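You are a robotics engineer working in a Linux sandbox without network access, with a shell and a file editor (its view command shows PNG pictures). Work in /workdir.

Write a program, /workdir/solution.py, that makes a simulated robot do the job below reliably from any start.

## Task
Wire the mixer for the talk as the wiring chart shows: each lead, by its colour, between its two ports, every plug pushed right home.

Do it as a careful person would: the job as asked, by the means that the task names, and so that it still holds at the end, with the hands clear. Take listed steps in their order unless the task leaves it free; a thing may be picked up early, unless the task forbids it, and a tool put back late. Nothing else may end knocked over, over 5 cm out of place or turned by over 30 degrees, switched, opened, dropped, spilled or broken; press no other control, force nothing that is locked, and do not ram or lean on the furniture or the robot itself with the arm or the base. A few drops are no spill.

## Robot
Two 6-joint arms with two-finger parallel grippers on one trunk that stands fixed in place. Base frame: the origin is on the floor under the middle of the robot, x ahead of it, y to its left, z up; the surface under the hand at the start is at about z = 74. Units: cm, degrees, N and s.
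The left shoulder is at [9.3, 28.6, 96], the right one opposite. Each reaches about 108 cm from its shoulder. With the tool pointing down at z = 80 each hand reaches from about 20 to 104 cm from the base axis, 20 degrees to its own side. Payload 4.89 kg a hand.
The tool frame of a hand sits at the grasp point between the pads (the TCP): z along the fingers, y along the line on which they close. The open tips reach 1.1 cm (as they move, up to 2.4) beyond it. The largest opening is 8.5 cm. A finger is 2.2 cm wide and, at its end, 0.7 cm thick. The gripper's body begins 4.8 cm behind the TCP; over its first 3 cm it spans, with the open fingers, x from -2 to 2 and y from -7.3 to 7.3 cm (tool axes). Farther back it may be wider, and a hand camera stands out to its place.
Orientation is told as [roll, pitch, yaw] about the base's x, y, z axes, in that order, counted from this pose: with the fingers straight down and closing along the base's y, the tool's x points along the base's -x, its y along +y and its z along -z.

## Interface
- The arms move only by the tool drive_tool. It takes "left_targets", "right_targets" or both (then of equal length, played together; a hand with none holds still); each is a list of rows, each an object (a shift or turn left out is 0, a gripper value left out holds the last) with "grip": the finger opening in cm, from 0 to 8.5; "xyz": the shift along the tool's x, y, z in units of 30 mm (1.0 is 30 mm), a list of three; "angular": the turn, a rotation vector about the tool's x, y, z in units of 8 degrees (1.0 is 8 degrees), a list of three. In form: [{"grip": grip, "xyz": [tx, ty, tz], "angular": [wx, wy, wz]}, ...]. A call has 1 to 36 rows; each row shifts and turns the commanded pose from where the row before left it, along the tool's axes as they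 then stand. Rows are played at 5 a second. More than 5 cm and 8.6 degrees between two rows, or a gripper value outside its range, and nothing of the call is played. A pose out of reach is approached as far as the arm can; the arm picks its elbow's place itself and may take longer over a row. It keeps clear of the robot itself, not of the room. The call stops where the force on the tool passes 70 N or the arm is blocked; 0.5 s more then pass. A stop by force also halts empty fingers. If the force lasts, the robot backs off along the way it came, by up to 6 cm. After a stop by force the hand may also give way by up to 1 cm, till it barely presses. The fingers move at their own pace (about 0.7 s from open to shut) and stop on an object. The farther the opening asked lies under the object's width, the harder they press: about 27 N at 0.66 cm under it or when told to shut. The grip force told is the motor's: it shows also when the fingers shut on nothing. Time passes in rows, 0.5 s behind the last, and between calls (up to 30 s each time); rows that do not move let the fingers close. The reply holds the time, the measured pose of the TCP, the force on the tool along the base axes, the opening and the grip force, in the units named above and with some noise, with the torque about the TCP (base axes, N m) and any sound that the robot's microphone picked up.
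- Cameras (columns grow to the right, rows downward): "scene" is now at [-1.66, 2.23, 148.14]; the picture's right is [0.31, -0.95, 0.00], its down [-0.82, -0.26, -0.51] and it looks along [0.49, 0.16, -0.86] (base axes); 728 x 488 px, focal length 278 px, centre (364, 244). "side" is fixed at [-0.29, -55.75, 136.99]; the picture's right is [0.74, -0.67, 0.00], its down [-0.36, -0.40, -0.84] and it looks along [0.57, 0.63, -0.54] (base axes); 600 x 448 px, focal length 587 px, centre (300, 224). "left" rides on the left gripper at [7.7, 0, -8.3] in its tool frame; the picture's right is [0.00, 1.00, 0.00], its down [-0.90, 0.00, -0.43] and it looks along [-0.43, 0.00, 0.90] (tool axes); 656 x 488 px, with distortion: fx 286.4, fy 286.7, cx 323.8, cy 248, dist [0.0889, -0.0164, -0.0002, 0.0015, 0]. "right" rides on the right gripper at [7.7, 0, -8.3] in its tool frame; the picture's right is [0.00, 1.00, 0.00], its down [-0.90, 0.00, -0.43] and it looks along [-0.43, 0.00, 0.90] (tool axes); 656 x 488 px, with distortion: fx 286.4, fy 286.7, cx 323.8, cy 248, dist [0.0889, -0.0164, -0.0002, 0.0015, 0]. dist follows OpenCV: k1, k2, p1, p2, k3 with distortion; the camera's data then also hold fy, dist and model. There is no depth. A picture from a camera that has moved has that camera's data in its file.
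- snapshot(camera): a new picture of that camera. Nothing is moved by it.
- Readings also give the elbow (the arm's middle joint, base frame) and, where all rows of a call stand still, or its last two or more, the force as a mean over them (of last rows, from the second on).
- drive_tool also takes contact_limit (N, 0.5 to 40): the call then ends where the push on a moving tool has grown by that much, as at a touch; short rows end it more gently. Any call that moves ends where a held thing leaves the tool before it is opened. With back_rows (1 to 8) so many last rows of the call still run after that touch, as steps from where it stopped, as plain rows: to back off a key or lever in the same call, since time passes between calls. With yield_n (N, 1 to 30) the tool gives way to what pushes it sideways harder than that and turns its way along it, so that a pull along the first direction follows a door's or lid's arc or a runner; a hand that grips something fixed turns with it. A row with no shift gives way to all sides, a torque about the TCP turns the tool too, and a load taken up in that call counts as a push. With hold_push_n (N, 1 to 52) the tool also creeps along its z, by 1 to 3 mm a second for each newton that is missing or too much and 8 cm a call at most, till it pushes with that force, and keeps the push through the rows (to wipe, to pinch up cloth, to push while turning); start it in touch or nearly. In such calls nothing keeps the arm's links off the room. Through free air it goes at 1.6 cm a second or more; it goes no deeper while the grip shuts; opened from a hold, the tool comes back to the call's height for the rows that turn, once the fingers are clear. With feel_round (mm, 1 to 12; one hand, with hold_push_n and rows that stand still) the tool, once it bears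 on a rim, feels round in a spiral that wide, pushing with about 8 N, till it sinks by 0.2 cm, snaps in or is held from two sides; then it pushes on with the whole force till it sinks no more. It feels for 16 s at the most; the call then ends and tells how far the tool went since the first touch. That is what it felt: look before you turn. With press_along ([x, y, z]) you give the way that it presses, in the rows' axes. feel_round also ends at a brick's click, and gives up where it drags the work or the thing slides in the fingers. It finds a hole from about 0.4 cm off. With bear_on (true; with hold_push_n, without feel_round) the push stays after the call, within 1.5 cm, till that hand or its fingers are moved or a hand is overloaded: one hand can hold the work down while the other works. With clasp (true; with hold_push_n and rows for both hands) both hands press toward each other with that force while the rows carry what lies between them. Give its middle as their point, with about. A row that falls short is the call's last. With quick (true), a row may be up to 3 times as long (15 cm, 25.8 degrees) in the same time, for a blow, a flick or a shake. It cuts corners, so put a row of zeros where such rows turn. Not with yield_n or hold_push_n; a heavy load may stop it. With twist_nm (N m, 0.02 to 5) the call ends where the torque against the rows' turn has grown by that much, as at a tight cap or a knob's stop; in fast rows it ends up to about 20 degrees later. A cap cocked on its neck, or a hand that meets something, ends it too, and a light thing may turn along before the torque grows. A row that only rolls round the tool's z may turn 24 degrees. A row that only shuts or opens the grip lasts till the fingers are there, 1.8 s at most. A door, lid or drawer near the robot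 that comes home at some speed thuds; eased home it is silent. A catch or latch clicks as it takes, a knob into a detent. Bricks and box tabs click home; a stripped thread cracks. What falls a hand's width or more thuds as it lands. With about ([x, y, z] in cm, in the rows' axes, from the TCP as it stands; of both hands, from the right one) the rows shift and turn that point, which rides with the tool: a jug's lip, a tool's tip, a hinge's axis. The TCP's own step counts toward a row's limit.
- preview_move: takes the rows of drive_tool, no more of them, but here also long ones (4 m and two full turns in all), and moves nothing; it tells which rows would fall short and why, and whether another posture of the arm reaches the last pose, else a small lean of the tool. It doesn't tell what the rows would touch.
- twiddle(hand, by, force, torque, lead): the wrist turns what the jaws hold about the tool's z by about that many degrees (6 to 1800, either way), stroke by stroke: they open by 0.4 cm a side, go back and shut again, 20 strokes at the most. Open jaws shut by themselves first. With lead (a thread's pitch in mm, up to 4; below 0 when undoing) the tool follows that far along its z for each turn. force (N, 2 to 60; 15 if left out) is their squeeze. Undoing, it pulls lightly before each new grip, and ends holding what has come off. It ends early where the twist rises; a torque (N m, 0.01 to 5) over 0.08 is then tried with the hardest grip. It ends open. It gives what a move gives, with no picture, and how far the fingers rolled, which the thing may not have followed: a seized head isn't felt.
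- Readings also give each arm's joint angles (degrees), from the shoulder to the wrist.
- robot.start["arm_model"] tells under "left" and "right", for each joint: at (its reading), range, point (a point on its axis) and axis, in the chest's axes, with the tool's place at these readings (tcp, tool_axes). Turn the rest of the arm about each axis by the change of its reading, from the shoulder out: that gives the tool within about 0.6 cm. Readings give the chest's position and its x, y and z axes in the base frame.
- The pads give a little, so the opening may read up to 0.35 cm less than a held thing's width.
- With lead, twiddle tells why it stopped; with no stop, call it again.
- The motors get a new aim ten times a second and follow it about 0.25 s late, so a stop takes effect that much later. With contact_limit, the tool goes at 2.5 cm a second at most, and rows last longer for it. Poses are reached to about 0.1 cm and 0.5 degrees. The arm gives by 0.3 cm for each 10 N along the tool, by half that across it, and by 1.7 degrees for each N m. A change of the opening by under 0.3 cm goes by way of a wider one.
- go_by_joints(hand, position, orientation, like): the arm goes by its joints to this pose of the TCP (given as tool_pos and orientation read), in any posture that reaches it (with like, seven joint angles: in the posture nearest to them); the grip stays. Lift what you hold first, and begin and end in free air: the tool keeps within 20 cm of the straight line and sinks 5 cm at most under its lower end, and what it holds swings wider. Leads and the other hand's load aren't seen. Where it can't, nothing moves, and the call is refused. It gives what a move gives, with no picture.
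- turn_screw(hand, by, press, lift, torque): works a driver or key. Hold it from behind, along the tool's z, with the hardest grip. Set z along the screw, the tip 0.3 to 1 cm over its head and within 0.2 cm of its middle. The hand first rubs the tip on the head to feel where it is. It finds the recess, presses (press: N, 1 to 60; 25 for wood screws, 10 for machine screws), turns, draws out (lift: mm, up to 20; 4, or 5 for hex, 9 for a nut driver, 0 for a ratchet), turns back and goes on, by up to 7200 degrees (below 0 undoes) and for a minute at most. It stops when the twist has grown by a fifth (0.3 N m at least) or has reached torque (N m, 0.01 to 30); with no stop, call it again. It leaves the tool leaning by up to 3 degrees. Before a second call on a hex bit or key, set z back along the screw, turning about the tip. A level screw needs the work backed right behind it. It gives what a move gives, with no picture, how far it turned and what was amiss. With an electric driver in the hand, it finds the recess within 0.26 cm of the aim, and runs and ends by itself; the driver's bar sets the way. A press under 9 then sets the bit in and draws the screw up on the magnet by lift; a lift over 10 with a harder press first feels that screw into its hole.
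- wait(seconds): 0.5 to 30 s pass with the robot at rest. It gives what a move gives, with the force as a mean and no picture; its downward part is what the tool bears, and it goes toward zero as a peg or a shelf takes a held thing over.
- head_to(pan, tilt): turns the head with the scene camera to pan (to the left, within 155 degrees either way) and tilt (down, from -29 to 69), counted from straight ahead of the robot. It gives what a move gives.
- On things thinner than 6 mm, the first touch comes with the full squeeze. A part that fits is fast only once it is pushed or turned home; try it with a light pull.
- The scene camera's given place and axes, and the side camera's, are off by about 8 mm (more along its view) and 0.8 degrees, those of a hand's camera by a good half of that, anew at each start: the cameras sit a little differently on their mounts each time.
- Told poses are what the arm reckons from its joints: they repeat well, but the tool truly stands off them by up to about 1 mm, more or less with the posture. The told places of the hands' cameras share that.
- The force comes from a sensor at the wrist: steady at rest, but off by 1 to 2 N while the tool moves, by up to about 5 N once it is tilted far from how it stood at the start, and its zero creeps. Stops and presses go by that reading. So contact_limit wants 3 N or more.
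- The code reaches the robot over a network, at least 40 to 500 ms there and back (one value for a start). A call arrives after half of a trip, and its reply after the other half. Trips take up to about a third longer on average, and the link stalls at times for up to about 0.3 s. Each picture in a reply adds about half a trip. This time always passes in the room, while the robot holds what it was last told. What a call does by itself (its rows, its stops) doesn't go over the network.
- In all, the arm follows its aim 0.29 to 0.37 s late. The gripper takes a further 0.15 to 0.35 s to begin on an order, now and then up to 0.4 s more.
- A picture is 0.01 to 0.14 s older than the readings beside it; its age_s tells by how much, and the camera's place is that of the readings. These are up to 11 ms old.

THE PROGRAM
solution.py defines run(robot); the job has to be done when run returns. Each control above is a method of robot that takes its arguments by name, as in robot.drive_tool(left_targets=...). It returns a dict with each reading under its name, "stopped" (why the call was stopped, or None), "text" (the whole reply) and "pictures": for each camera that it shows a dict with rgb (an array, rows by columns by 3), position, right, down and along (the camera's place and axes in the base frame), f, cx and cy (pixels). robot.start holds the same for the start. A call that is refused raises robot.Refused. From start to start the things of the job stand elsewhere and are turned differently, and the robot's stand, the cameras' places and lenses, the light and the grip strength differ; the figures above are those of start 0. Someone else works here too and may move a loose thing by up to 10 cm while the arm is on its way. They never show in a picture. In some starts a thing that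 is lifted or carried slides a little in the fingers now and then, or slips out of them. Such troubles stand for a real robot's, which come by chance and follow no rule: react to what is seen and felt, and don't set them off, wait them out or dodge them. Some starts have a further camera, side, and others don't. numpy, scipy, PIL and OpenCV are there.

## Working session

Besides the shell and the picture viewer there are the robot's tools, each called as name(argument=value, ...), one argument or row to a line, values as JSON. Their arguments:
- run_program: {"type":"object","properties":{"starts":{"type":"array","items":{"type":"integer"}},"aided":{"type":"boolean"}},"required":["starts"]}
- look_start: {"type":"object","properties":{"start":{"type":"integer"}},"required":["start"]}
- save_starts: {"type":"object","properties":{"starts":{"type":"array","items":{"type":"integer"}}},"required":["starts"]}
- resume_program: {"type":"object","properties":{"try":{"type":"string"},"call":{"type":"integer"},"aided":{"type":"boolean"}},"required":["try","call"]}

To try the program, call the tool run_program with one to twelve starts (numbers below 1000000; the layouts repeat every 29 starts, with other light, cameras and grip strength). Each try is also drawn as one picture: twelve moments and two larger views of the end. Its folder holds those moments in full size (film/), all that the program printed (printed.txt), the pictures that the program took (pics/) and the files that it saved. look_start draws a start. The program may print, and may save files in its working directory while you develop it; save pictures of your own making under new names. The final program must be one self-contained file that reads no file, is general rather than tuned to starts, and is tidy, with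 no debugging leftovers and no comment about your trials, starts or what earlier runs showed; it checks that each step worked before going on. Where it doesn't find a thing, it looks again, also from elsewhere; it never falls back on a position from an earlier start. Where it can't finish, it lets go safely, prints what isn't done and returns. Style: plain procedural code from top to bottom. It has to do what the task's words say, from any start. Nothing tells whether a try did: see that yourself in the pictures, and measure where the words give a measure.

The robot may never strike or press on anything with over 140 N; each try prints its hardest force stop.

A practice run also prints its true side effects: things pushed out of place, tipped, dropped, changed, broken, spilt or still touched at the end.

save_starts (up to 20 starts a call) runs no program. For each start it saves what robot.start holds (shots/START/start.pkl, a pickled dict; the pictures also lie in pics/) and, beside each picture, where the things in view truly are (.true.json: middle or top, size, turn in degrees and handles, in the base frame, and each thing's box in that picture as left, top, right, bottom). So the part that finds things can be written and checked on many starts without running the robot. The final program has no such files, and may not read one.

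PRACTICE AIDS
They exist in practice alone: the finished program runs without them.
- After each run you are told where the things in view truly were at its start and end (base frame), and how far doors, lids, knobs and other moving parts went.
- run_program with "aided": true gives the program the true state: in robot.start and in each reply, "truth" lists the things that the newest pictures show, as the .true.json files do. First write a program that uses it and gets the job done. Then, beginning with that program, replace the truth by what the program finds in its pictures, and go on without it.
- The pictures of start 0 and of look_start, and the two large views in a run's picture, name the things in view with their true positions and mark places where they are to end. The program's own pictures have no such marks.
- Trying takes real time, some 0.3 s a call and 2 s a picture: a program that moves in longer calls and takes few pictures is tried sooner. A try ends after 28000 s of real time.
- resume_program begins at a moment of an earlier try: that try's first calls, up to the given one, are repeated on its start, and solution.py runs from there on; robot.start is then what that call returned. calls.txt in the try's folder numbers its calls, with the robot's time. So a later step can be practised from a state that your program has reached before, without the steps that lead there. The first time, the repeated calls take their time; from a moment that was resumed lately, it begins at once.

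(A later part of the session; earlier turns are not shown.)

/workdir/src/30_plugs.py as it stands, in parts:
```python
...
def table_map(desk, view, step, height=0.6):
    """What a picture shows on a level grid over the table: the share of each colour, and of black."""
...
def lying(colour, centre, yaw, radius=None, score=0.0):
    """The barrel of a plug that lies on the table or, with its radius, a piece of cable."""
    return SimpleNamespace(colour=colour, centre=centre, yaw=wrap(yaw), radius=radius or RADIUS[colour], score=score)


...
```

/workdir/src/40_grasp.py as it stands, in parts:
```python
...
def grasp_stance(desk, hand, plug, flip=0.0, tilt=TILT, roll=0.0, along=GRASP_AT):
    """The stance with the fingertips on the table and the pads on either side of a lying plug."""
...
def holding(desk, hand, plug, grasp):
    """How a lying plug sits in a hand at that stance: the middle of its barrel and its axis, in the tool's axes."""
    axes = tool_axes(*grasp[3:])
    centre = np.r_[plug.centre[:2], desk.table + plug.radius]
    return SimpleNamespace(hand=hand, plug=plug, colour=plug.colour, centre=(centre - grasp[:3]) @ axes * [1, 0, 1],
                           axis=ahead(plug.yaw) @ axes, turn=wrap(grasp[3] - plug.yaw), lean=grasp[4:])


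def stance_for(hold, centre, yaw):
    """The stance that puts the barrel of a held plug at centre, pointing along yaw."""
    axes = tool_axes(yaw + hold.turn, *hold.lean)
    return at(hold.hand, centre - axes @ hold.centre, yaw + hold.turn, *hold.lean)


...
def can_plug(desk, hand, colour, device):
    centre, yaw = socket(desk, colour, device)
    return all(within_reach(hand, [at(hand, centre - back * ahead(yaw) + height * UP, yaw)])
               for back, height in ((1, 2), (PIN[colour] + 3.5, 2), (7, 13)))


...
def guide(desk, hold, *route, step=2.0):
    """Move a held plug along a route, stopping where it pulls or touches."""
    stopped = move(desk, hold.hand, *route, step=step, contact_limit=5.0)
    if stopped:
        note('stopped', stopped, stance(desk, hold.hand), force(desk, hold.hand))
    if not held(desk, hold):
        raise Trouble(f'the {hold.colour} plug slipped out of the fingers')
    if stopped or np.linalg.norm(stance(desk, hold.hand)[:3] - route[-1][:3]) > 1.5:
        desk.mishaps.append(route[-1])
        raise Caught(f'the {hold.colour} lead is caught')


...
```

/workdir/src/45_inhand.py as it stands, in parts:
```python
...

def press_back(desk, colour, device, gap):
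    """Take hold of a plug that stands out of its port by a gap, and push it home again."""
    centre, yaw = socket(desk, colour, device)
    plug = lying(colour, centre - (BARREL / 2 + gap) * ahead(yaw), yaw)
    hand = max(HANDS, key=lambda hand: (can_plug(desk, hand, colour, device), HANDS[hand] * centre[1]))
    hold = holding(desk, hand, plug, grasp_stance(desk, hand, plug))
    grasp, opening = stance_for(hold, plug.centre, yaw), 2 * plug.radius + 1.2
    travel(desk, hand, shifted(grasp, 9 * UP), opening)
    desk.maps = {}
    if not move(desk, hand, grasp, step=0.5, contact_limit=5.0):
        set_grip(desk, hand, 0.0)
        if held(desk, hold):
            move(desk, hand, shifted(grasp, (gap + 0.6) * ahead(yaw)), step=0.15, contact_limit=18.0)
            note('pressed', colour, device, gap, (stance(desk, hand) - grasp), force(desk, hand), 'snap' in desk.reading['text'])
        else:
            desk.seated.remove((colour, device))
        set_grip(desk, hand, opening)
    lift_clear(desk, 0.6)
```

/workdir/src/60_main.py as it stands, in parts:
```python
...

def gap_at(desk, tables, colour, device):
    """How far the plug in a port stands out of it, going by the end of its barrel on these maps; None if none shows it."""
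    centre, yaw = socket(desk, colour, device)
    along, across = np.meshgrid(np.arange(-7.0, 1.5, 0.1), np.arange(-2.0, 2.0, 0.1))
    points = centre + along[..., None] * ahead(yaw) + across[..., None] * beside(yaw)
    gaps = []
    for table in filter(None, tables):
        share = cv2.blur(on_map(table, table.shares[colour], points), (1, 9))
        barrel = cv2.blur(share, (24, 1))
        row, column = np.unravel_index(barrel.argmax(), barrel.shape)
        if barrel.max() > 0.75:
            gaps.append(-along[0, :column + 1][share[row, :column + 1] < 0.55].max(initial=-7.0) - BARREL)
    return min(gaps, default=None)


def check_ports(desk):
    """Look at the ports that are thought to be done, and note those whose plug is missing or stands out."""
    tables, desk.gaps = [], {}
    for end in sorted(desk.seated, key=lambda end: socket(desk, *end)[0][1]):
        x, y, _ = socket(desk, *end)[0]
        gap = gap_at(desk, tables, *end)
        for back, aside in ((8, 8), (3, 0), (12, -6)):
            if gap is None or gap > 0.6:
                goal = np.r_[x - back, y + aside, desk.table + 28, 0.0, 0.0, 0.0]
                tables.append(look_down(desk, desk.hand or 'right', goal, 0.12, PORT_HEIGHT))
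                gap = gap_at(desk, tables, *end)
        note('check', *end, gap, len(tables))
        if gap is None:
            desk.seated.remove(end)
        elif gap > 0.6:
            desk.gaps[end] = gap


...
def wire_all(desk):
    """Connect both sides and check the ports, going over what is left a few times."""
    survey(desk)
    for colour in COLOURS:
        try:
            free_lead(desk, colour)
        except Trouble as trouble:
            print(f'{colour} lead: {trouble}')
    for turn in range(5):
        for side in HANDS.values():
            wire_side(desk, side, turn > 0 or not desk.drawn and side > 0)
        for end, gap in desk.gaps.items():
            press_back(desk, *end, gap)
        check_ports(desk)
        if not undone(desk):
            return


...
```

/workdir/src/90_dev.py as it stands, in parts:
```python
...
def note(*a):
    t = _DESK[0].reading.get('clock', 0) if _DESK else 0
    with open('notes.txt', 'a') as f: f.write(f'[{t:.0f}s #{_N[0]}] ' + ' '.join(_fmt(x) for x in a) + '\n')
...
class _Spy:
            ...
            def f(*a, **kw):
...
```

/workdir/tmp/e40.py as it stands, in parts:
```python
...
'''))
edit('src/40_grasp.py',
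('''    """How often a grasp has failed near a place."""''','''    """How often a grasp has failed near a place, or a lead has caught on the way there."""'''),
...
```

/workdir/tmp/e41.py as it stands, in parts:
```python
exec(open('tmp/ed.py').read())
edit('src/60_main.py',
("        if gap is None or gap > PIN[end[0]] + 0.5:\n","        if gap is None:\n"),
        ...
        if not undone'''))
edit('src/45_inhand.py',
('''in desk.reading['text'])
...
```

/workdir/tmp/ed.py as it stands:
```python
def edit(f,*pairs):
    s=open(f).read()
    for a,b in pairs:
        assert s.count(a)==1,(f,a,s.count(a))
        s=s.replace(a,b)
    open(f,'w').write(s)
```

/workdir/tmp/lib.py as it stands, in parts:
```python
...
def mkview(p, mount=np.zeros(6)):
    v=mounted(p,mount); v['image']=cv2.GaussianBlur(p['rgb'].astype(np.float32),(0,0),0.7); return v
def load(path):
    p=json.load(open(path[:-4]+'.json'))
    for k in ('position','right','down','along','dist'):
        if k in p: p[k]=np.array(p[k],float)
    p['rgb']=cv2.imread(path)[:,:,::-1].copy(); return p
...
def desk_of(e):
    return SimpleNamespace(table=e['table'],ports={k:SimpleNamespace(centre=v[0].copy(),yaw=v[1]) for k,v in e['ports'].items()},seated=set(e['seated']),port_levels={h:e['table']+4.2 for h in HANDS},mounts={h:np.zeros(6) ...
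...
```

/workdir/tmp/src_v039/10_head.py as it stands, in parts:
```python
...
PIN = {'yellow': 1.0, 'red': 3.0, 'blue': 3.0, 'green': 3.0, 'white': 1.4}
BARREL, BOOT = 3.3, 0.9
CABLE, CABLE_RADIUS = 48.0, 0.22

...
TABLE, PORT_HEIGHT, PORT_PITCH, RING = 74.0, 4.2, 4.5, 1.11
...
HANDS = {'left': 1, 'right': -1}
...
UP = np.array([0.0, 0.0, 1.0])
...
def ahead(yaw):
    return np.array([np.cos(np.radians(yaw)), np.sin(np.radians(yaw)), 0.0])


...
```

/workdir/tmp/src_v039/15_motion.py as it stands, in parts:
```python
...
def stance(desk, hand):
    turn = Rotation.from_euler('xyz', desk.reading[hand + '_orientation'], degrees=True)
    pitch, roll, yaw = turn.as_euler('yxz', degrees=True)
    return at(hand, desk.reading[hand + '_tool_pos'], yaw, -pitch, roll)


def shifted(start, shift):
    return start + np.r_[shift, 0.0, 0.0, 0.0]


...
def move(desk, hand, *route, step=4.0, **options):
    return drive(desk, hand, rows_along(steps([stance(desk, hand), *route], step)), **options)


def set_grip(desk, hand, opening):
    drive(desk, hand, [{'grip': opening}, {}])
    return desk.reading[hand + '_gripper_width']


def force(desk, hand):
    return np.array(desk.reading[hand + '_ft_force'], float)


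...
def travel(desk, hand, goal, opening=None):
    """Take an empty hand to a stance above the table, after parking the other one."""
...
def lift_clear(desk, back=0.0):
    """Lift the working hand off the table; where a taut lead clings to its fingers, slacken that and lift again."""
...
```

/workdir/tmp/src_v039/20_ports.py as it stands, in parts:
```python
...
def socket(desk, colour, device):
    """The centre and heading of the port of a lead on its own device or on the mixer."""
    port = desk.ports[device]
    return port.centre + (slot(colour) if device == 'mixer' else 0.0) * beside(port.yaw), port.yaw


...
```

```bash
cd /workdir; cat > tmp/t3.py <<'E'
exec(open('tmp/lib.py').read())
import re
for d in sys.argv[1:]:
    L=pickle.load(open(d+'/log.pkl','rb'))
    F=sorted([f for f in glob.glob(d+'/pics/*.png') if '/000_' not in f],key=lambda f:int(f.split('/')[-1].split('_')[0]))[-len(L):]
    ns=sorted(set(int(n) for n in re.findall(r'#(\d+)\] check',open(d+'/notes.txt').read())))
    for n in ns:
        i=[k for k,e in enumerate(L) if e['n']<=int(n)][-1]; e=L[i]
        desk=desk_of(e)
        p=dict(e['pic']); p['rgb']=cv2.imread(F[i])[:,:,::-1].copy(); t=table_map(desk,mkview(p,e['mount']),0.12,PORT_HEIGHT)
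        out=[]
        for c,dev in sorted(desk.seated,key=lambda end: socket(desk,*end)[0][1]):
            r=gap_at(desk,[t],c,dev)
            out.append(f"{c[0]}{dev[0]}:"+(f"{r:4.1f}" if r is not None else '   -'))
        print(d[5:],n,e['cam'][0],' '.join(out))
E
python3 tmp/t3.py runs/039_start928002 runs/040_start2902; grep -c "is caught" runs/03[4-9]*/printed.txt | grep -v ":0"
```

```text
039_start928002 977 l ww:-0.2 gg: 0.0 wm:-0.1 bm: 0.0 rm: 0.2 ym:   - bb:   - rr:   - yy:   -
039_start928002 980 l ww:   - gg:   - wm:-0.1 bm:-0.1 rm: 0.0 ym: 0.4 bb:-0.1 rr: 0.0 yy: 0.2
039_start928002 1119 l ww:-0.2 gg: 0.1 wm:-0.1 bm: 0.0 rm: 0.1 ym:   - bb:   - rr:   - yy:   -
039_start928002 1122 l ww:   - gg:   - wm:-0.1 bm:-0.1 rm: 0.0 ym: 0.4 bb:-0.1 rr: 0.0 yy: 0.2
039_start928002 1265 l ww:-0.3 gg: 0.2 wm:-0.2 gm: 0.0 bm:-0.1 rm: 0.1 ym:   - bb:   - rr:   - yy:   -
039_start928002 1274 l ww:   - gg: 0.1 wm:-0.2 gm:-0.1 bm:-0.1 rm: 0.0 ym:   - bb: 0.0 rr: 0.1 yy:   -
040_start2902 1220 l ww:-0.2 gg:-0.1 wm:-0.1 gm: 0.1 bm: 0.2 rm: 0.2 ym:   - bb:   - rr:   - yy:   -
040_start2902 1223 l ww:   - gg:   - wm:-0.2 gm:-0.1 bm: 0.0 rm:-0.1 ym: 0.1 bb:-0.1 rr: 0.0 yy: 0.1
040_start2902 1251 r ww:-0.2 gg: 0.7 wm:-0.1 gm: 0.0 bm: 0.1 rm: 1.0 ym:   - bb:   - rr:   - yy:   -
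040_start2902 1260 r ww:-0.2 gg: 0.7 wm:-0.1 gm: 0.0 bm: 0.1 rm: 1.0 ym:   - bb:   - rr:   - yy:   -
040_start2902 1269 r ww:   - gg: 0.6 wm:-0.2 gm:-0.1 bm: 0.0 rm: 0.9 ym: 0.1 bb:-0.1 rr: 0.1 yy:   -
040_start2902 1288 l ww:-0.1 gg:-0.1 wm: 0.0 gm: 0.1 bm: 0.1 rm: 0.1 ym:   - bb:   - rr:   - yy:   -
040_start2902 1291 l ww:   - gg:   - wm:-0.1 gm: 0.0 bm: 0.0 rm:-0.1 ym: 0.1 bb:-0.1 rr: 0.0 yy: 0.1
runs/034_start234/printed.txt:1
runs/034_start237/printed.txt:1
runs/035_start116014/printed.txt:1
runs/035_start87013/printed.txt:5
runs/036_start435026/printed.txt:1
runs/037_start870013/printed.txt:2
runs/037_start928002/printed.txt:1
runs/039_start928002/printed.txt:7
```

```bash
cd /workdir; ls runs/035_start87013 runs/035_start87013/film | head -40; ls runs/035_start87013/pics | tail -5; cat runs/035_start87013/printed.txt; cat tmp/ends.py; cat tmp/moved.py | head -40
```

```text
runs/035_start87013:
calls.txt
film
film.png
pics
printed.txt
solution.py

runs/035_start87013/film:
00_0s.png
01_61s.png
02_120s.png
03_213s.png
04_342s.png
05_528s.png
06_818s.png
07_1015s.png
08_1251s.png
09_1540s.png
10_1943s.png
11_2316s.png
982_right.png
985_right.json
985_right.png
999_right.json
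999_right.png
yellow lead: the yellow lead is caught
yellow lead: the yellow lead is caught
yellow lead: the yellow lead is caught
yellow lead: the yellow lead is caught
yellow lead: the fingers came down on something at the yellow plug
yellow lead: the fingers came down on something at the yellow plug
yellow lead: the yellow plug does not lie where it can be taken
yellow lead: the yellow lead is caught
yellow lead: the fingers came down on something at the yellow plug
All five leads are wired as the chart shows.
import glob,cv2,sys,numpy as np
ims=[]
for d in sys.argv[1:]:
    F=sorted([f for f in glob.glob(d+'/pics/*.png')],key=lambda f:int(f.split('/')[-1].split('_')[0]))[-2:]
    for f in F:
        im=cv2.imread(f)[110:330]
        im=(255*(im/255.)**0.75).astype(np.uint8)
        im=cv2.resize(im,None,fx=.7,fy=.7,interpolation=cv2.INTER_AREA)
        cv2.putText(im,d.split('start')[-1],(4,14),0,.45,(0,255,255),1); ims.append(im)
while len(ims)%4: ims.append(ims[0]*0)
cv2.imwrite('tmp/a.png',np.vstack([np.hstack(ims[i:i+4]) for i in range(0,len(ims),4)]))
import sys,glob,json,cv2,numpy as np
import importlib.util
from multiprocessing import Pool
spec=importlib.util.spec_from_file_location('S','/workdir/solution.py'); S=importlib.util.module_from_spec(spec); spec.loader.exec_module(S)
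from types import SimpleNamespace as NS
cv2.setNumThreads(1)
def view(f):
    j=json.load(open(f[:-4]+'.json')); rgb=cv2.imread(f)[...,::-1]
    j['image']=cv2.GaussianBlur(rgb.astype(np.float32),(0,0),0.7)
    return S.mounted(j,np.zeros(6))
def one(d):
    F=sorted([f for f in glob.glob(d+'/pics/*.png') if '/000_' not in f],key=lambda f:int(f.split('/')[-1].split('_')[0]))
    V=[view(f) for f in F[:20]]
    desk=NS(table=74.0,ports={},seated=set())
    grid=S.level_grid((30,78),(-70,70),78.2,0.2)
    desk.ports={'mixer':S.best_mixer(desk,V[:4],grid)}
    allowed=S.room_around(desk,grid)>1.5
    for c in S.COLOURS: desk.ports[c]=S.best_ring(V[:4],grid,c,allowed)
    out=[]
    T=[S.table_map(desk,view(f),0.1,4.2) for f in F[-2:]]
    for c in S.COLOURS:
        p=desk.ports[c]
        if not p: out.append(c[0]+': ?'); continue
        p.yaw=S.face_heading(S.facing(V,p),p.centre,c)
        P=[q for t in T for q in S.find_plugs(t,c) if np.linalg.norm(q.centre-p.centre)<8.5 and abs(q.centre[1]-p.centre[1])<7]
        if not P: out.append(c[0]+': ?'); continue
        q=max(P,key=lambda q:q.score); yaw=(q.yaw+90)%180-90
        mid=q.centre+(1.65+5)*S.ahead(yaw); m0=p.centre+5*S.ahead(p.yaw)
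        out.append('%s: %.1fcm %+3.0f(from %+3.0f)'%(c[0],np.linalg.norm((mid-m0)[:2]),yaw-p.yaw,p.yaw))
    return d.split('start')[-1].rjust(6)+'  '+' | '.join(out)
with Pool(4) as p:
    for l in p.imap(one,sys.argv[1:]): print(l)
```

```bash
cd /workdir; cat > tmp/e42.py <<'E'
exec(open('tmp/ed.py').read())
s=open('src/45_inhand.py').read()
a=s.index('def press_back')
s=s[:a]+'''def press_back(desk, colour, device, gap):
    """Take hold of a plug that may stand out of its port by a gap, and push it right home again."""
    centre, yaw = socket(desk, colour, device)
    plug = lying(colour, centre - (BARREL / 2 + gap) * ahead(yaw), yaw)
    hand = max(HANDS, key=lambda hand: (can_plug(desk, hand, colour, device), HANDS[hand] * centre[1]))
    grasp = stance_for(holding(desk, hand, plug, grasp_stance(desk, hand, plug)), plug.centre, yaw)
    opening = 2 * plug.radius + 1.8
    travel(desk, hand, shifted(grasp, 9 * UP), opening)
    desk.maps = {}
    if not move(desk, hand, grasp, step=0.5, contact_limit=5.0):
        if set_grip(desk, hand, 0.0) > plug.radius:
            move(desk, hand, shifted(grasp, (gap + 0.6) * ahead(yaw)), step=0.15, contact_limit=18.0)
            note('pressed', colour, device, gap, (stance(desk, hand) - grasp), force(desk, hand), desk.reading[hand + '_gripper_width'])
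        else:
            desk.seated.remove((colour, device))
        set_grip(desk, hand, opening)
    lift_clear(desk, 0.6)
'''
open('src/45_inhand.py','w').write(s)
edit('src/40_grasp.py',
('''        desk.mishaps.append(route[-1])
''','''        # The tug may have loosened any of the plugs that are in.
        desk.gaps = {**dict.fromkeys(desk.seated, 0.0), **desk.gaps}
        desk.mishaps.append(route[-1])
'''))
edit('src/60_main.py',
("    return min(gaps, default=None)\n","    return np.median(gaps) if gaps else None\n"),
("gap is None or gap > 0.6","gap is None or gap > FLUSH"),
("elif gap > 0.6","elif gap > FLUSH"),
("    for end in sorted(desk.seated, key=lambda end: socket(desk, *end)[0][1]):\n","    for end in from_right(desk, desk.seated):\n"),
('''        for end, gap in desk.gaps.items():
            press_back(desk, *end, gap)
''','''        for end in from_right(desk, desk.gaps):
            press_back(desk, *end, desk.gaps[end])
'''),
('''def gap_at(''','''def from_right(desk, ends):
    return sorted(ends, key=lambda end: socket(desk, *end)[0][1])


def gap_at('''))
edit('src/10_head.py',("BARREL, BOOT = 3.3, 0.9\n","BARREL, BOOT, FLUSH = 3.3, 0.9, 0.33\n"))
E
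python3 tmp/e42.py; sed -n '/^def press_back/,$p' src/45_inhand.py | tail -8; tail -5 src/45_inhand.py | cat -A | tail -2; head -4 src/50_free.py; ./build.sh; python3 -c "
for l in (2,2,2,2,13,5,14,26): pass
print([29*k+l for k,l in ((1001,2),(1002,2),(1003,2),(1004,2),(1005,13),(1006,5),(1007,14),(1008,26))])"
```

```text
    if not move(desk, hand, grasp, step=0.5, contact_limit=5.0):
        if set_grip(desk, hand, 0.0) > plug.radius:
            move(desk, hand, shifted(grasp, (gap + 0.6) * ahead(yaw)), step=0.15, contact_limit=18.0)
            note('pressed', colour, device, gap, (stance(desk, hand) - grasp), force(desk, hand), desk.reading[hand + '_gripper_width'])
        else:
            desk.seated.remove((colour, device))
        set_grip(desk, hand, opening)
    lift_clear(desk, 0.6)
        set_grip(desk, hand, opening)$
    lift_clear(desk, 0.6)$


# ---------------------------------------------------------------- freeing a lead

1609 solution.py
[29031, 29060, 29089, 29118, 29158, 29179, 29217, 29258]
```

run_program(
  starts=[29031,29060,29089,29118,29158,29179,29217,29258],
)

```text
start 29031: the program ran to its end; ended at 1394 s after 796 calls; force stops 0; side effects: none; picture: runs/041_start29031/film.png
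truly, at the start (base frame, cm): yellow lead middle [47.0, 1.4, 74.4]; yellow plug middle [41.8, 27.2, 74.6], turned -73.0 degrees; yellow plug middle [52.2, -24.2, 74.6], turned -68.0 degrees; red lead middle [39.9, 9.3, 74.3]; red plug middle [45.5, 36.2, 74.7], turned -179.0 degrees; red plug middle [34.4, -17.5, 74.7], turned 81.0 degrees; blue lead middle [56.5, 3.7, 74.3]; blue plug middle [56.0, 31.1, 74.7], turned -158.0 degrees; blue plug middle [56.8, -23.7, 74.7], turned -4.0 degrees; green lead middle [47.2, -9.1, 74.3]; green plug middle [42.7, 17.8, 74.7], turned 5.0 degrees; green plug middle [52.6, -35.9, 74.7], turned -179.0 degrees; white lead middle [44.7, -7.2, 74.3]; white plug middle [45.1, 19.1, 74.6], turned 174.0 degrees; white plug middle [48.5, -32.2, 74.6], turned 29.0 degrees; host microphone middle [63.7, 32.2, 84.6], turned -97.0 degrees
truly, at the end (base frame, cm): yellow lead middle [49.5, 19.9, 76.2]; yellow plug middle [54.9, 40.5, 78.3], turned 58.0 degrees; yellow plug middle [59.4, 12.0, 78.2], turned 93.0 degrees; red lead middle [47.2, 23.6, 76.0]; red plug middle [58.1, 32.9, 78.3], turned 14.0 degrees; red plug middle [60.4, 7.5, 78.3], turned -90.0 degrees; blue lead middle [51.6, 6.0, 75.8]; blue plug middle [59.4, 21.2, 78.3], turned -6.0 degrees; blue plug middle [60.4, 3.0, 78.3], turned 96.0 degrees; green lead middle [47.9, -13.6, 75.7]; green plug middle [60.4, -1.5, 78.3], turned 89.0 degrees; green plug middle [60.5, -17.0, 78.3], turned 91.0 degrees; white lead middle [50.9, -14.3, 76.6]; white plug middle [59.6, -6.0, 78.3], turned 90.0 degrees; white plug middle [58.2, -31.8, 78.3], turned 88.0 degrees; label middle [49.8, -75.0, 81.5], turned -90.0 degrees
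blue lead: the blue plug does not lie where it can be taken
blue lead: the fingers came down on something at the blue plug
blue lead: the blue plug does not lie where it can be taken
All five leads are wired as the chart shows.

start 29060: the program ran to its end; ended at 1277 s after 769 calls; force stops 0; side effects: none; picture: runs/041_start29060/film.png
truly, at the start (base frame, cm): yellow lead middle [47.0, 1.4, 74.4]; yellow plug middle [41.8, 27.2, 74.6], turned -73.0 degrees; yellow plug middle [52.2, -24.2, 74.6], turned -68.0 degrees; red lead middle [39.9, 9.3, 74.3]; red plug middle [45.5, 36.2, 74.7], turned -179.0 degrees; red plug middle [34.4, -17.5, 74.7], turned 81.0 degrees; blue lead middle [56.5, 3.7, 74.3]; blue plug middle [56.0, 31.1, 74.7], turned -158.0 degrees; blue plug middle [56.8, -23.7, 74.7], turned -4.0 degrees; green lead middle [47.2, -9.1, 74.3]; green plug middle [42.7, 17.8, 74.7], turned 5.0 degrees; green plug middle [52.6, -35.9, 74.7], turned -179.0 degrees; white lead middle [44.7, -7.2, 74.3]; white plug middle [45.1, 19.1, 74.6], turned 174.0 degrees; white plug middle [48.5, -32.2, 74.6], turned 29.0 degrees; headphone amplifier middle [66.0, -17.0, 78.5], turned -90.0 degrees
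truly, at the end (base frame, cm): yellow lead middle [49.1, 19.4, 76.0]; yellow plug middle [55.0, 40.1, 78.3], turned -54.0 degrees; yellow plug middle [59.4, 11.9, 78.2], turned -89.0 degrees; red lead middle [48.8, 23.7, 76.8]; red plug middle [58.1, 32.9, 78.3], turned -40.0 degrees; red plug middle [60.4, 7.5, 78.3], turned 90.0 degrees; blue lead middle [49.5, 5.6, 75.9]; blue plug middle [59.4, 21.2, 78.3], turned 21.0 degrees; blue plug middle [60.4, 3.0, 78.3], turned 125.0 degrees; green lead middle [45.9, -9.9, 76.0]; green plug middle [60.4, -1.5, 78.3], turned -3.0 degrees; green plug middle [60.4, -17.0, 78.3], turned -122.0 degrees; white lead middle [46.2, -19.9, 76.2]; white plug middle [59.6, -6.0, 78.3], turned -169.0 degrees; white plug middle [58.2, -31.9, 78.3], turned -129.0 degrees; label middle [49.8, -75.0, 81.5], turned -90.0 degrees
blue lead: the blue plug does not lie where it can be taken
blue lead: the fingers came down on something at the blue plug
yellow lead: the port of the yellow plug is not to be seen
blue lead: the blue plug does not lie where it can be taken
green lead: the fingers came down on something at the green plug
All five leads are wired as the chart shows.

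start 29089: the program ran to its end; ended at 1952 s after 1082 calls; force stops 0; side effects: none; picture: runs/041_start29089/film.png
truly, at the start (base frame, cm): yellow lead middle [47.0, 1.4, 74.4]; yellow plug middle [41.8, 27.2, 74.6], turned -73.0 degrees; yellow plug middle [52.2, -24.2, 74.6], turned -68.0 degrees; red lead middle [39.9, 9.3, 74.3]; red plug middle [45.5, 36.2, 74.7], turned -179.0 degrees; red plug middle [34.4, -17.5, 74.7], turned 81.0 degrees; blue lead middle [56.5, 3.7, 74.3]; blue plug middle [56.0, 31.1, 74.7], turned -158.0 degrees; blue plug middle [56.8, -23.7, 74.7], turned -4.0 degrees; green lead middle [47.2, -9.1, 74.3]; green plug middle [42.7, 17.8, 74.7], turned 5.0 degrees; green plug middle [52.6, -35.9, 74.7], turned -179.0 degrees; white lead middle [44.7, -7.2, 74.3]; white plug middle [45.1, 19.1, 74.6], turned 174.0 degrees; white plug middle [48.5, -32.2, 74.6], turned 29.0 degrees; host microphone middle [63.7, 32.2, 84.6], turned -97.0 degrees
truly, at the end (base frame, cm): yellow lead middle [47.9, 20.6, 75.9]; yellow plug middle [54.9, 40.4, 78.3], turned -56.0 degrees; yellow plug middle [59.5, 12.0, 78.2], turned -142.0 degrees; red lead middle [48.1, 18.3, 75.5]; red plug middle [58.1, 32.8, 78.3], turned 71.0 degrees; red plug middle [60.5, 7.5, 78.3], turned 124.0 degrees; blue lead middle [51.6, 8.8, 75.7]; blue plug middle [59.4, 21.3, 78.3], turned 91.0 degrees; blue plug middle [60.5, 3.0, 78.3], turned 100.0 degrees; green lead middle [47.0, -10.4, 76.6]; green plug middle [60.4, -1.5, 78.3], turned 90.0 degrees; green plug middle [60.5, -17.0, 78.3], turned 90.0 degrees; white lead middle [46.4, -19.5, 76.1]; white plug middle [59.6, -6.0, 78.3], turned -89.0 degrees; white plug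 middle [58.2, -31.9, 78.3], turned 89.0 degrees; label middle [49.8, -75.0, 81.5], turned -90.0 degrees
blue lead: the blue plug does not lie where it can be taken
blue lead: the fingers came down on something at the blue plug
blue lead: the blue plug does not lie where it can be taken
blue lead: the fingers came down on something at the blue plug
blue lead: the blue plug does not lie where it can be taken
blue lead: the fingers came down on something at the blue plug
yellow lead: the yellow plug is not to be seen from close by
yellow lead: the fingers came down on something at the yellow plug
red lead: the red plug slipped out of the fingers
white lead: the white plug sits askew in the fingers
green lead: the green plug did not go home
All five leads are wired as the chart shows.

start 29118: the program ran to its end; ended at 1331 s after 671 calls; force stops 0; side effects: none; picture: runs/041_start29118/film.png
truly, at the start (base frame, cm): yellow lead middle [47.0, 1.4, 74.4]; yellow plug middle [41.8, 27.2, 74.6], turned -73.0 degrees; yellow plug middle [52.2, -24.2, 74.6], turned -68.0 degrees; red lead middle [39.9, 9.3, 74.3]; red plug middle [45.5, 36.2, 74.7], turned -179.0 degrees; red plug middle [34.4, -17.5, 74.7], turned 81.0 degrees; blue lead middle [56.5, 3.7, 74.3]; blue plug middle [56.0, 31.1, 74.7], turned -158.0 degrees; blue plug middle [56.8, -23.7, 74.7], turned -4.0 degrees; green lead middle [47.2, -9.1, 74.3]; green plug middle [42.7, 17.8, 74.7], turned 5.0 degrees; green plug middle [52.6, -35.9, 74.7], turned -179.0 degrees; white lead middle [44.7, -7.2, 74.3]; white plug middle [45.1, 19.1, 74.6], turned 174.0 degrees; white plug middle [48.5, -32.2, 74.6], turned 29.0 degrees; host microphone middle [63.7, 32.2, 84.6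], turned -97.0 degrees
truly, at the end (base frame, cm): yellow lead middle [48.6, 20.0, 75.9]; yellow plug middle [54.9, 40.5, 78.3], turned -58.0 degrees; yellow plug middle [59.4, 11.9, 78.3], turned 177.0 degrees; red lead middle [45.9, 20.5, 75.7]; red plug middle [58.1, 32.9, 78.3], turned -21.0 degrees; red plug middle [60.4, 7.5, 78.3], turned -90.0 degrees; blue lead middle [50.7, 5.6, 75.6]; blue plug middle [59.4, 21.2, 78.3], turned 41.0 degrees; blue plug middle [60.4, 3.0, 78.3], turned 103.0 degrees; green lead middle [46.9, -11.3, 76.2]; green plug middle [60.4, -1.5, 78.3], turned 90.0 degrees; green plug middle [60.4, -17.0, 78.3], turned 90.0 degrees; white lead middle [46.1, -19.3, 76.5]; white plug middle [59.6, -6.0, 78.3], turned -104.0 degrees; white plug middle [58.2, -31.9, 78.3], turned 89.0 degrees; label middle [49.8, -75.0, 81.5], turned -90.0 degrees
blue lead: the blue plug does not lie where it can be taken
All five leads are wired as the chart shows.

start 29158: the program ran to its end; ended at 2197 s after 1017 calls; force stops 0; side effects: none; picture: runs/041_start29158/film.png
truly, at the start (base frame, cm): yellow lead middle [62.0, 14.2, 74.2]; yellow plug middle [66.8, 40.1, 74.6], turned 8.0 degrees; yellow plug middle [57.0, -11.7, 74.6], turned 164.0 degrees; red lead middle [34.9, -0.2, 74.3]; red plug middle [32.5, 27.1, 74.7], turned -142.0 degrees; red plug middle [37.3, -27.5, 74.7], turned -68.0 degrees; blue lead middle [53.1, -8.8, 74.3]; blue plug middle [52.1, 18.6, 74.7], turned -153.0 degrees; blue plug middle [53.9, -36.1, 74.7], turned -8.0 degrees; green lead middle [43.1, -7.7, 74.3]; green plug middle [43.5, 19.7, 74.7], turned -170.0 degrees; green plug middle [42.6, -35.1, 74.7], turned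 -173.0 degrees; white lead middle [49.8, 5.8, 74.3]; white plug middle [47.3, 32.2, 74.6], turned -178.0 degrees; white plug middle [49.5, -20.6, 74.6], turned 4.0 degrees; host microphone middle [66.1, 28.0, 84.7], turned -90.0 degrees
truly, at the end (base frame, cm): yellow lead middle [53.4, 22.1, 78.7]; yellow plug middle [49.3, 36.7, 78.3], turned -78.0 degrees; yellow plug middle [59.2, 7.4, 78.3], turned -94.0 degrees; red lead middle [46.6, 16.6, 75.7]; red plug middle [60.1, 28.8, 78.3], turned -35.0 degrees; red plug middle [60.0, 2.8, 78.3], turned -159.0 degrees; blue lead middle [51.7, 10.9, 75.5]; blue plug middle [57.5, 17.3, 78.3], turned -73.0 degrees; blue plug middle [59.7, -1.7, 78.3], turned 87.0 degrees; green lead middle [44.1, -13.5, 76.8]; green plug middle [59.5, -6.2, 78.3], turned 87.0 degrees; green plug middle [57.9, -22.6, 78.3], turned 105.0 degrees; white lead middle [45.2, -24.7, 76.2]; white plug middle [58.4, -10.6, 78.3], turned 87.0 degrees; white plug middle [56.3, -36.5, 78.3], turned -103.0 degrees; label middle [49.8, -80.0, 81.5], turned -90.0 degrees
yellow lead: the yellow lead is caught
yellow lead: the yellow lead is caught
yellow lead: the yellow lead is caught
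yellow lead: the yellow plug does not lie where it can be taken
All five leads are wired as the chart shows.

start 29179: the program ran to its end; ended at 1268 s after 750 calls; force stops 0; side effects: none; picture: runs/041_start29179/film.png
truly, at the start (base frame, cm): yellow lead middle [40.2, 19.7, 74.3]; yellow plug middle [39.1, 46.0, 74.6], turned 155.0 degrees; yellow plug middle [38.3, -6.4, 74.6], turned -12.0 degrees; red lead middle [27.4, 6.2, 74.3]; red plug middle [28.8, 33.5, 74.7], turned -154.0 degrees; red plug middle [26.0, -21.2, 74.7], turned -115.0 degrees; blue lead middle [46.1, 12.7, 74.3]; blue plug middle [46.1, 40.1, 74.7], turned -159.0 degrees; blue plug middle [46.0, -14.7, 74.7], turned -5.0 degrees; green lead middle [35.7, -3.6, 74.3]; green plug middle [29.9, 23.2, 74.7], turned -157.0 degrees; green plug middle [41.4, -30.4, 74.7], turned -157.0 degrees; white lead middle [42.8, 5.2, 74.3]; white plug middle [43.2, 31.8, 74.6], turned -177.0 degrees; white plug middle [42.2, -21.4, 74.6], turned 178.0 degrees; host microphone middle [53.7, 37.0, 84.6], turned -94.0 degrees
truly, at the end (base frame, cm): yellow lead middle [36.1, 29.6, 75.8]; yellow plug middle [48.2, 46.8, 78.2], turned -3.0 degrees; yellow plug middle [47.3, 16.5, 78.2], turned -143.0 degrees; red lead middle [34.9, 25.1, 75.8]; red plug middle [48.1, 37.4, 78.3], turned 50.0 degrees; red plug middle [48.6, 12.1, 78.3], turned 178.0 degrees; blue lead middle [36.9, 15.4, 75.8]; blue plug middle [49.4, 26.4, 78.3], turned 45.0 degrees; blue plug middle [48.8, 7.6, 78.3], turned -87.0 degrees; green lead middle [34.8, -6.4, 76.2]; green plug middle [49.0, 3.1, 78.3], turned 93.0 degrees; green plug middle [48.9, -12.7, 78.3], turned 127.0 degrees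; white lead middle [35.5, -14.8, 76.4]; white plug middle [48.4, -1.5, 78.3], turned -149.0 degrees; white plug middle [48.3, -26.3, 78.3], turned -176.0 degrees; label middle [39.8, -70.0, 81.5], turned -90.0 degrees
blue lead: the blue plug does not lie where it can be taken
All five leads are wired as the chart shows.

start 29217: the program ran to its end; ended at 1244 s after 678 calls; force stops 0; side effects: none; picture: runs/041_start29217/film.png
truly, at the start (base frame, cm): yellow lead middle [46.2, 2.6, 74.4]; yellow plug middle [45.9, 28.9, 74.6], turned 177.0 degrees; yellow plug middle [46.2, -23.7, 74.6], turned -89.0 degrees; red lead middle [28.8, -3.9, 74.3]; red plug middle [29.6, 23.5, 74.7], turned -148.0 degrees; red plug middle [27.9, -31.2, 74.7], turned -75.0 degrees; blue lead middle [50.7, 3.3, 74.3]; blue plug middle [51.3, 30.7, 74.7], turned -162.0 degrees; blue plug middle [49.9, -24.1, 74.7], turned -6.0 degrees; green lead middle [46.3, -7.5, 74.3]; green plug middle [48.8, 19.7, 74.7], turned -4.0 degrees; green plug middle [43.7, -34.7, 74.7], turned -113.0 degrees; white lead middle [37.4, -0.2, 74.3]; white plug middle [35.0, 26.3, 74.6], turned -172.0 degrees; white plug middle [39.5, -26.7, 74.6], turned -169.0 degrees; guest microphone middle [60.4, 22.1, 84.6], turned -89.0 degrees
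truly, at the end (base frame, cm): yellow lead middle [41.8, 27.4, 75.7]; yellow plug middle [49.8, 44.6, 78.3], turned 16.0 degrees; yellow plug middle [54.4, 12.0, 78.3], turned -136.0 degrees; red lead middle [41.5, 19.8, 75.8]; red plug middle [54.8, 32.3, 78.3], turned -52.0 degrees; red plug middle [55.4, 7.5, 78.3], turned 135.0 degrees; blue lead middle [45.4, 6.1, 75.5]; blue plug middle [54.8, 21.9, 78.3], turned 32.0 degrees; blue plug middle [55.4, 3.0, 78.3], turned 98.0 degrees; green lead middle [40.2, -11.6, 77.7]; green plug middle [55.4, -1.5, 78.3], turned 140.0 degrees; green plug middle [52.5, -16.1, 78.3], turned 103.0 degrees; white lead middle [41.3, -17.6, 76.0]; white plug middle [54.6, -6.0, 78.3], turned -91.0 degrees; white plug middle [53.6, -31.4, 78.3], turned 106.0 degrees; label middle [44.8, -75.0, 81.5], turned -90.0 degrees
All five leads are wired as the chart shows.

start 29258: the program ran to its end; ended at 1250 s after 719 calls; force stops 0; side effects: none; picture: runs/041_start29258/film.png
truly, at the start (base frame, cm): yellow lead middle [46.4, 12.2, 74.3]; yellow plug middle [45.5, 38.6, 74.6], turned 178.0 degrees; yellow plug middle [47.2, -14.1, 74.6], turned 11.0 degrees; red lead middle [35.6, 9.7, 74.3]; red plug middle [40.6, 36.7, 74.7], turned -156.0 degrees; red plug middle [30.6, -17.2, 74.7], turned -95.0 degrees; blue lead middle [51.5, -3.3, 74.3]; blue plug middle [51.3, 24.1, 74.7], turned -158.0 degrees; blue plug middle [51.6, -30.7, 74.7], turned -5.0 degrees; green lead middle [42.2, -13.8, 74.3]; green plug middle [37.7, 13.2, 74.7], turned -161.0 degrees; green plug middle [46.6, -40.8, 74.7], turned -164.0 degrees; white lead middle [43.0, -2.6, 74.3]; white plug middle [41.4, 23.8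, 74.6], turned 67.0 degrees; white plug middle [47.1, -28.9, 74.6], turned 159.0 degrees; host microphone middle [59.0, 28.3, 84.6], turned -83.0 degrees
truly, at the end (base frame, cm): yellow lead middle [39.0, 22.7, 75.9]; yellow plug middle [48.9, 39.0, 78.3], turned 111.0 degrees; yellow plug middle [51.4, 7.6, 78.3], turned -137.0 degrees; red lead middle [39.3, 15.6, 75.8]; red plug middle [53.5, 27.6, 78.3], turned -58.0 degrees; red plug middle [52.7, 3.1, 78.3], turned -87.0 degrees; blue lead middle [40.0, 7.3, 75.8]; blue plug middle [55.4, 17.0, 78.3], turned -8.0 degrees; blue plug middle [52.9, -1.4, 78.3], turned -87.0 degrees; green lead middle [42.7, -19.7, 77.4]; green plug middle [53.2, -5.9, 78.3], turned -118.0 degrees; green plug middle [54.1, -20.7, 78.3], turned -146.0 degrees; white lead middle [40.5, -22.6, 77.9]; white plug middle [52.6, -10.4, 78.3], turned 94.0 degrees; white plug middle [53.8, -34.4, 78.3], turned 159.0 degrees; label middle [44.8, -80.0, 81.5], turned -90.0 degrees
white lead: the fingers did not shut on the white lead alone
white lead: the fingers came down on something at the white plug
All five leads are wired as the chart shows.
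```

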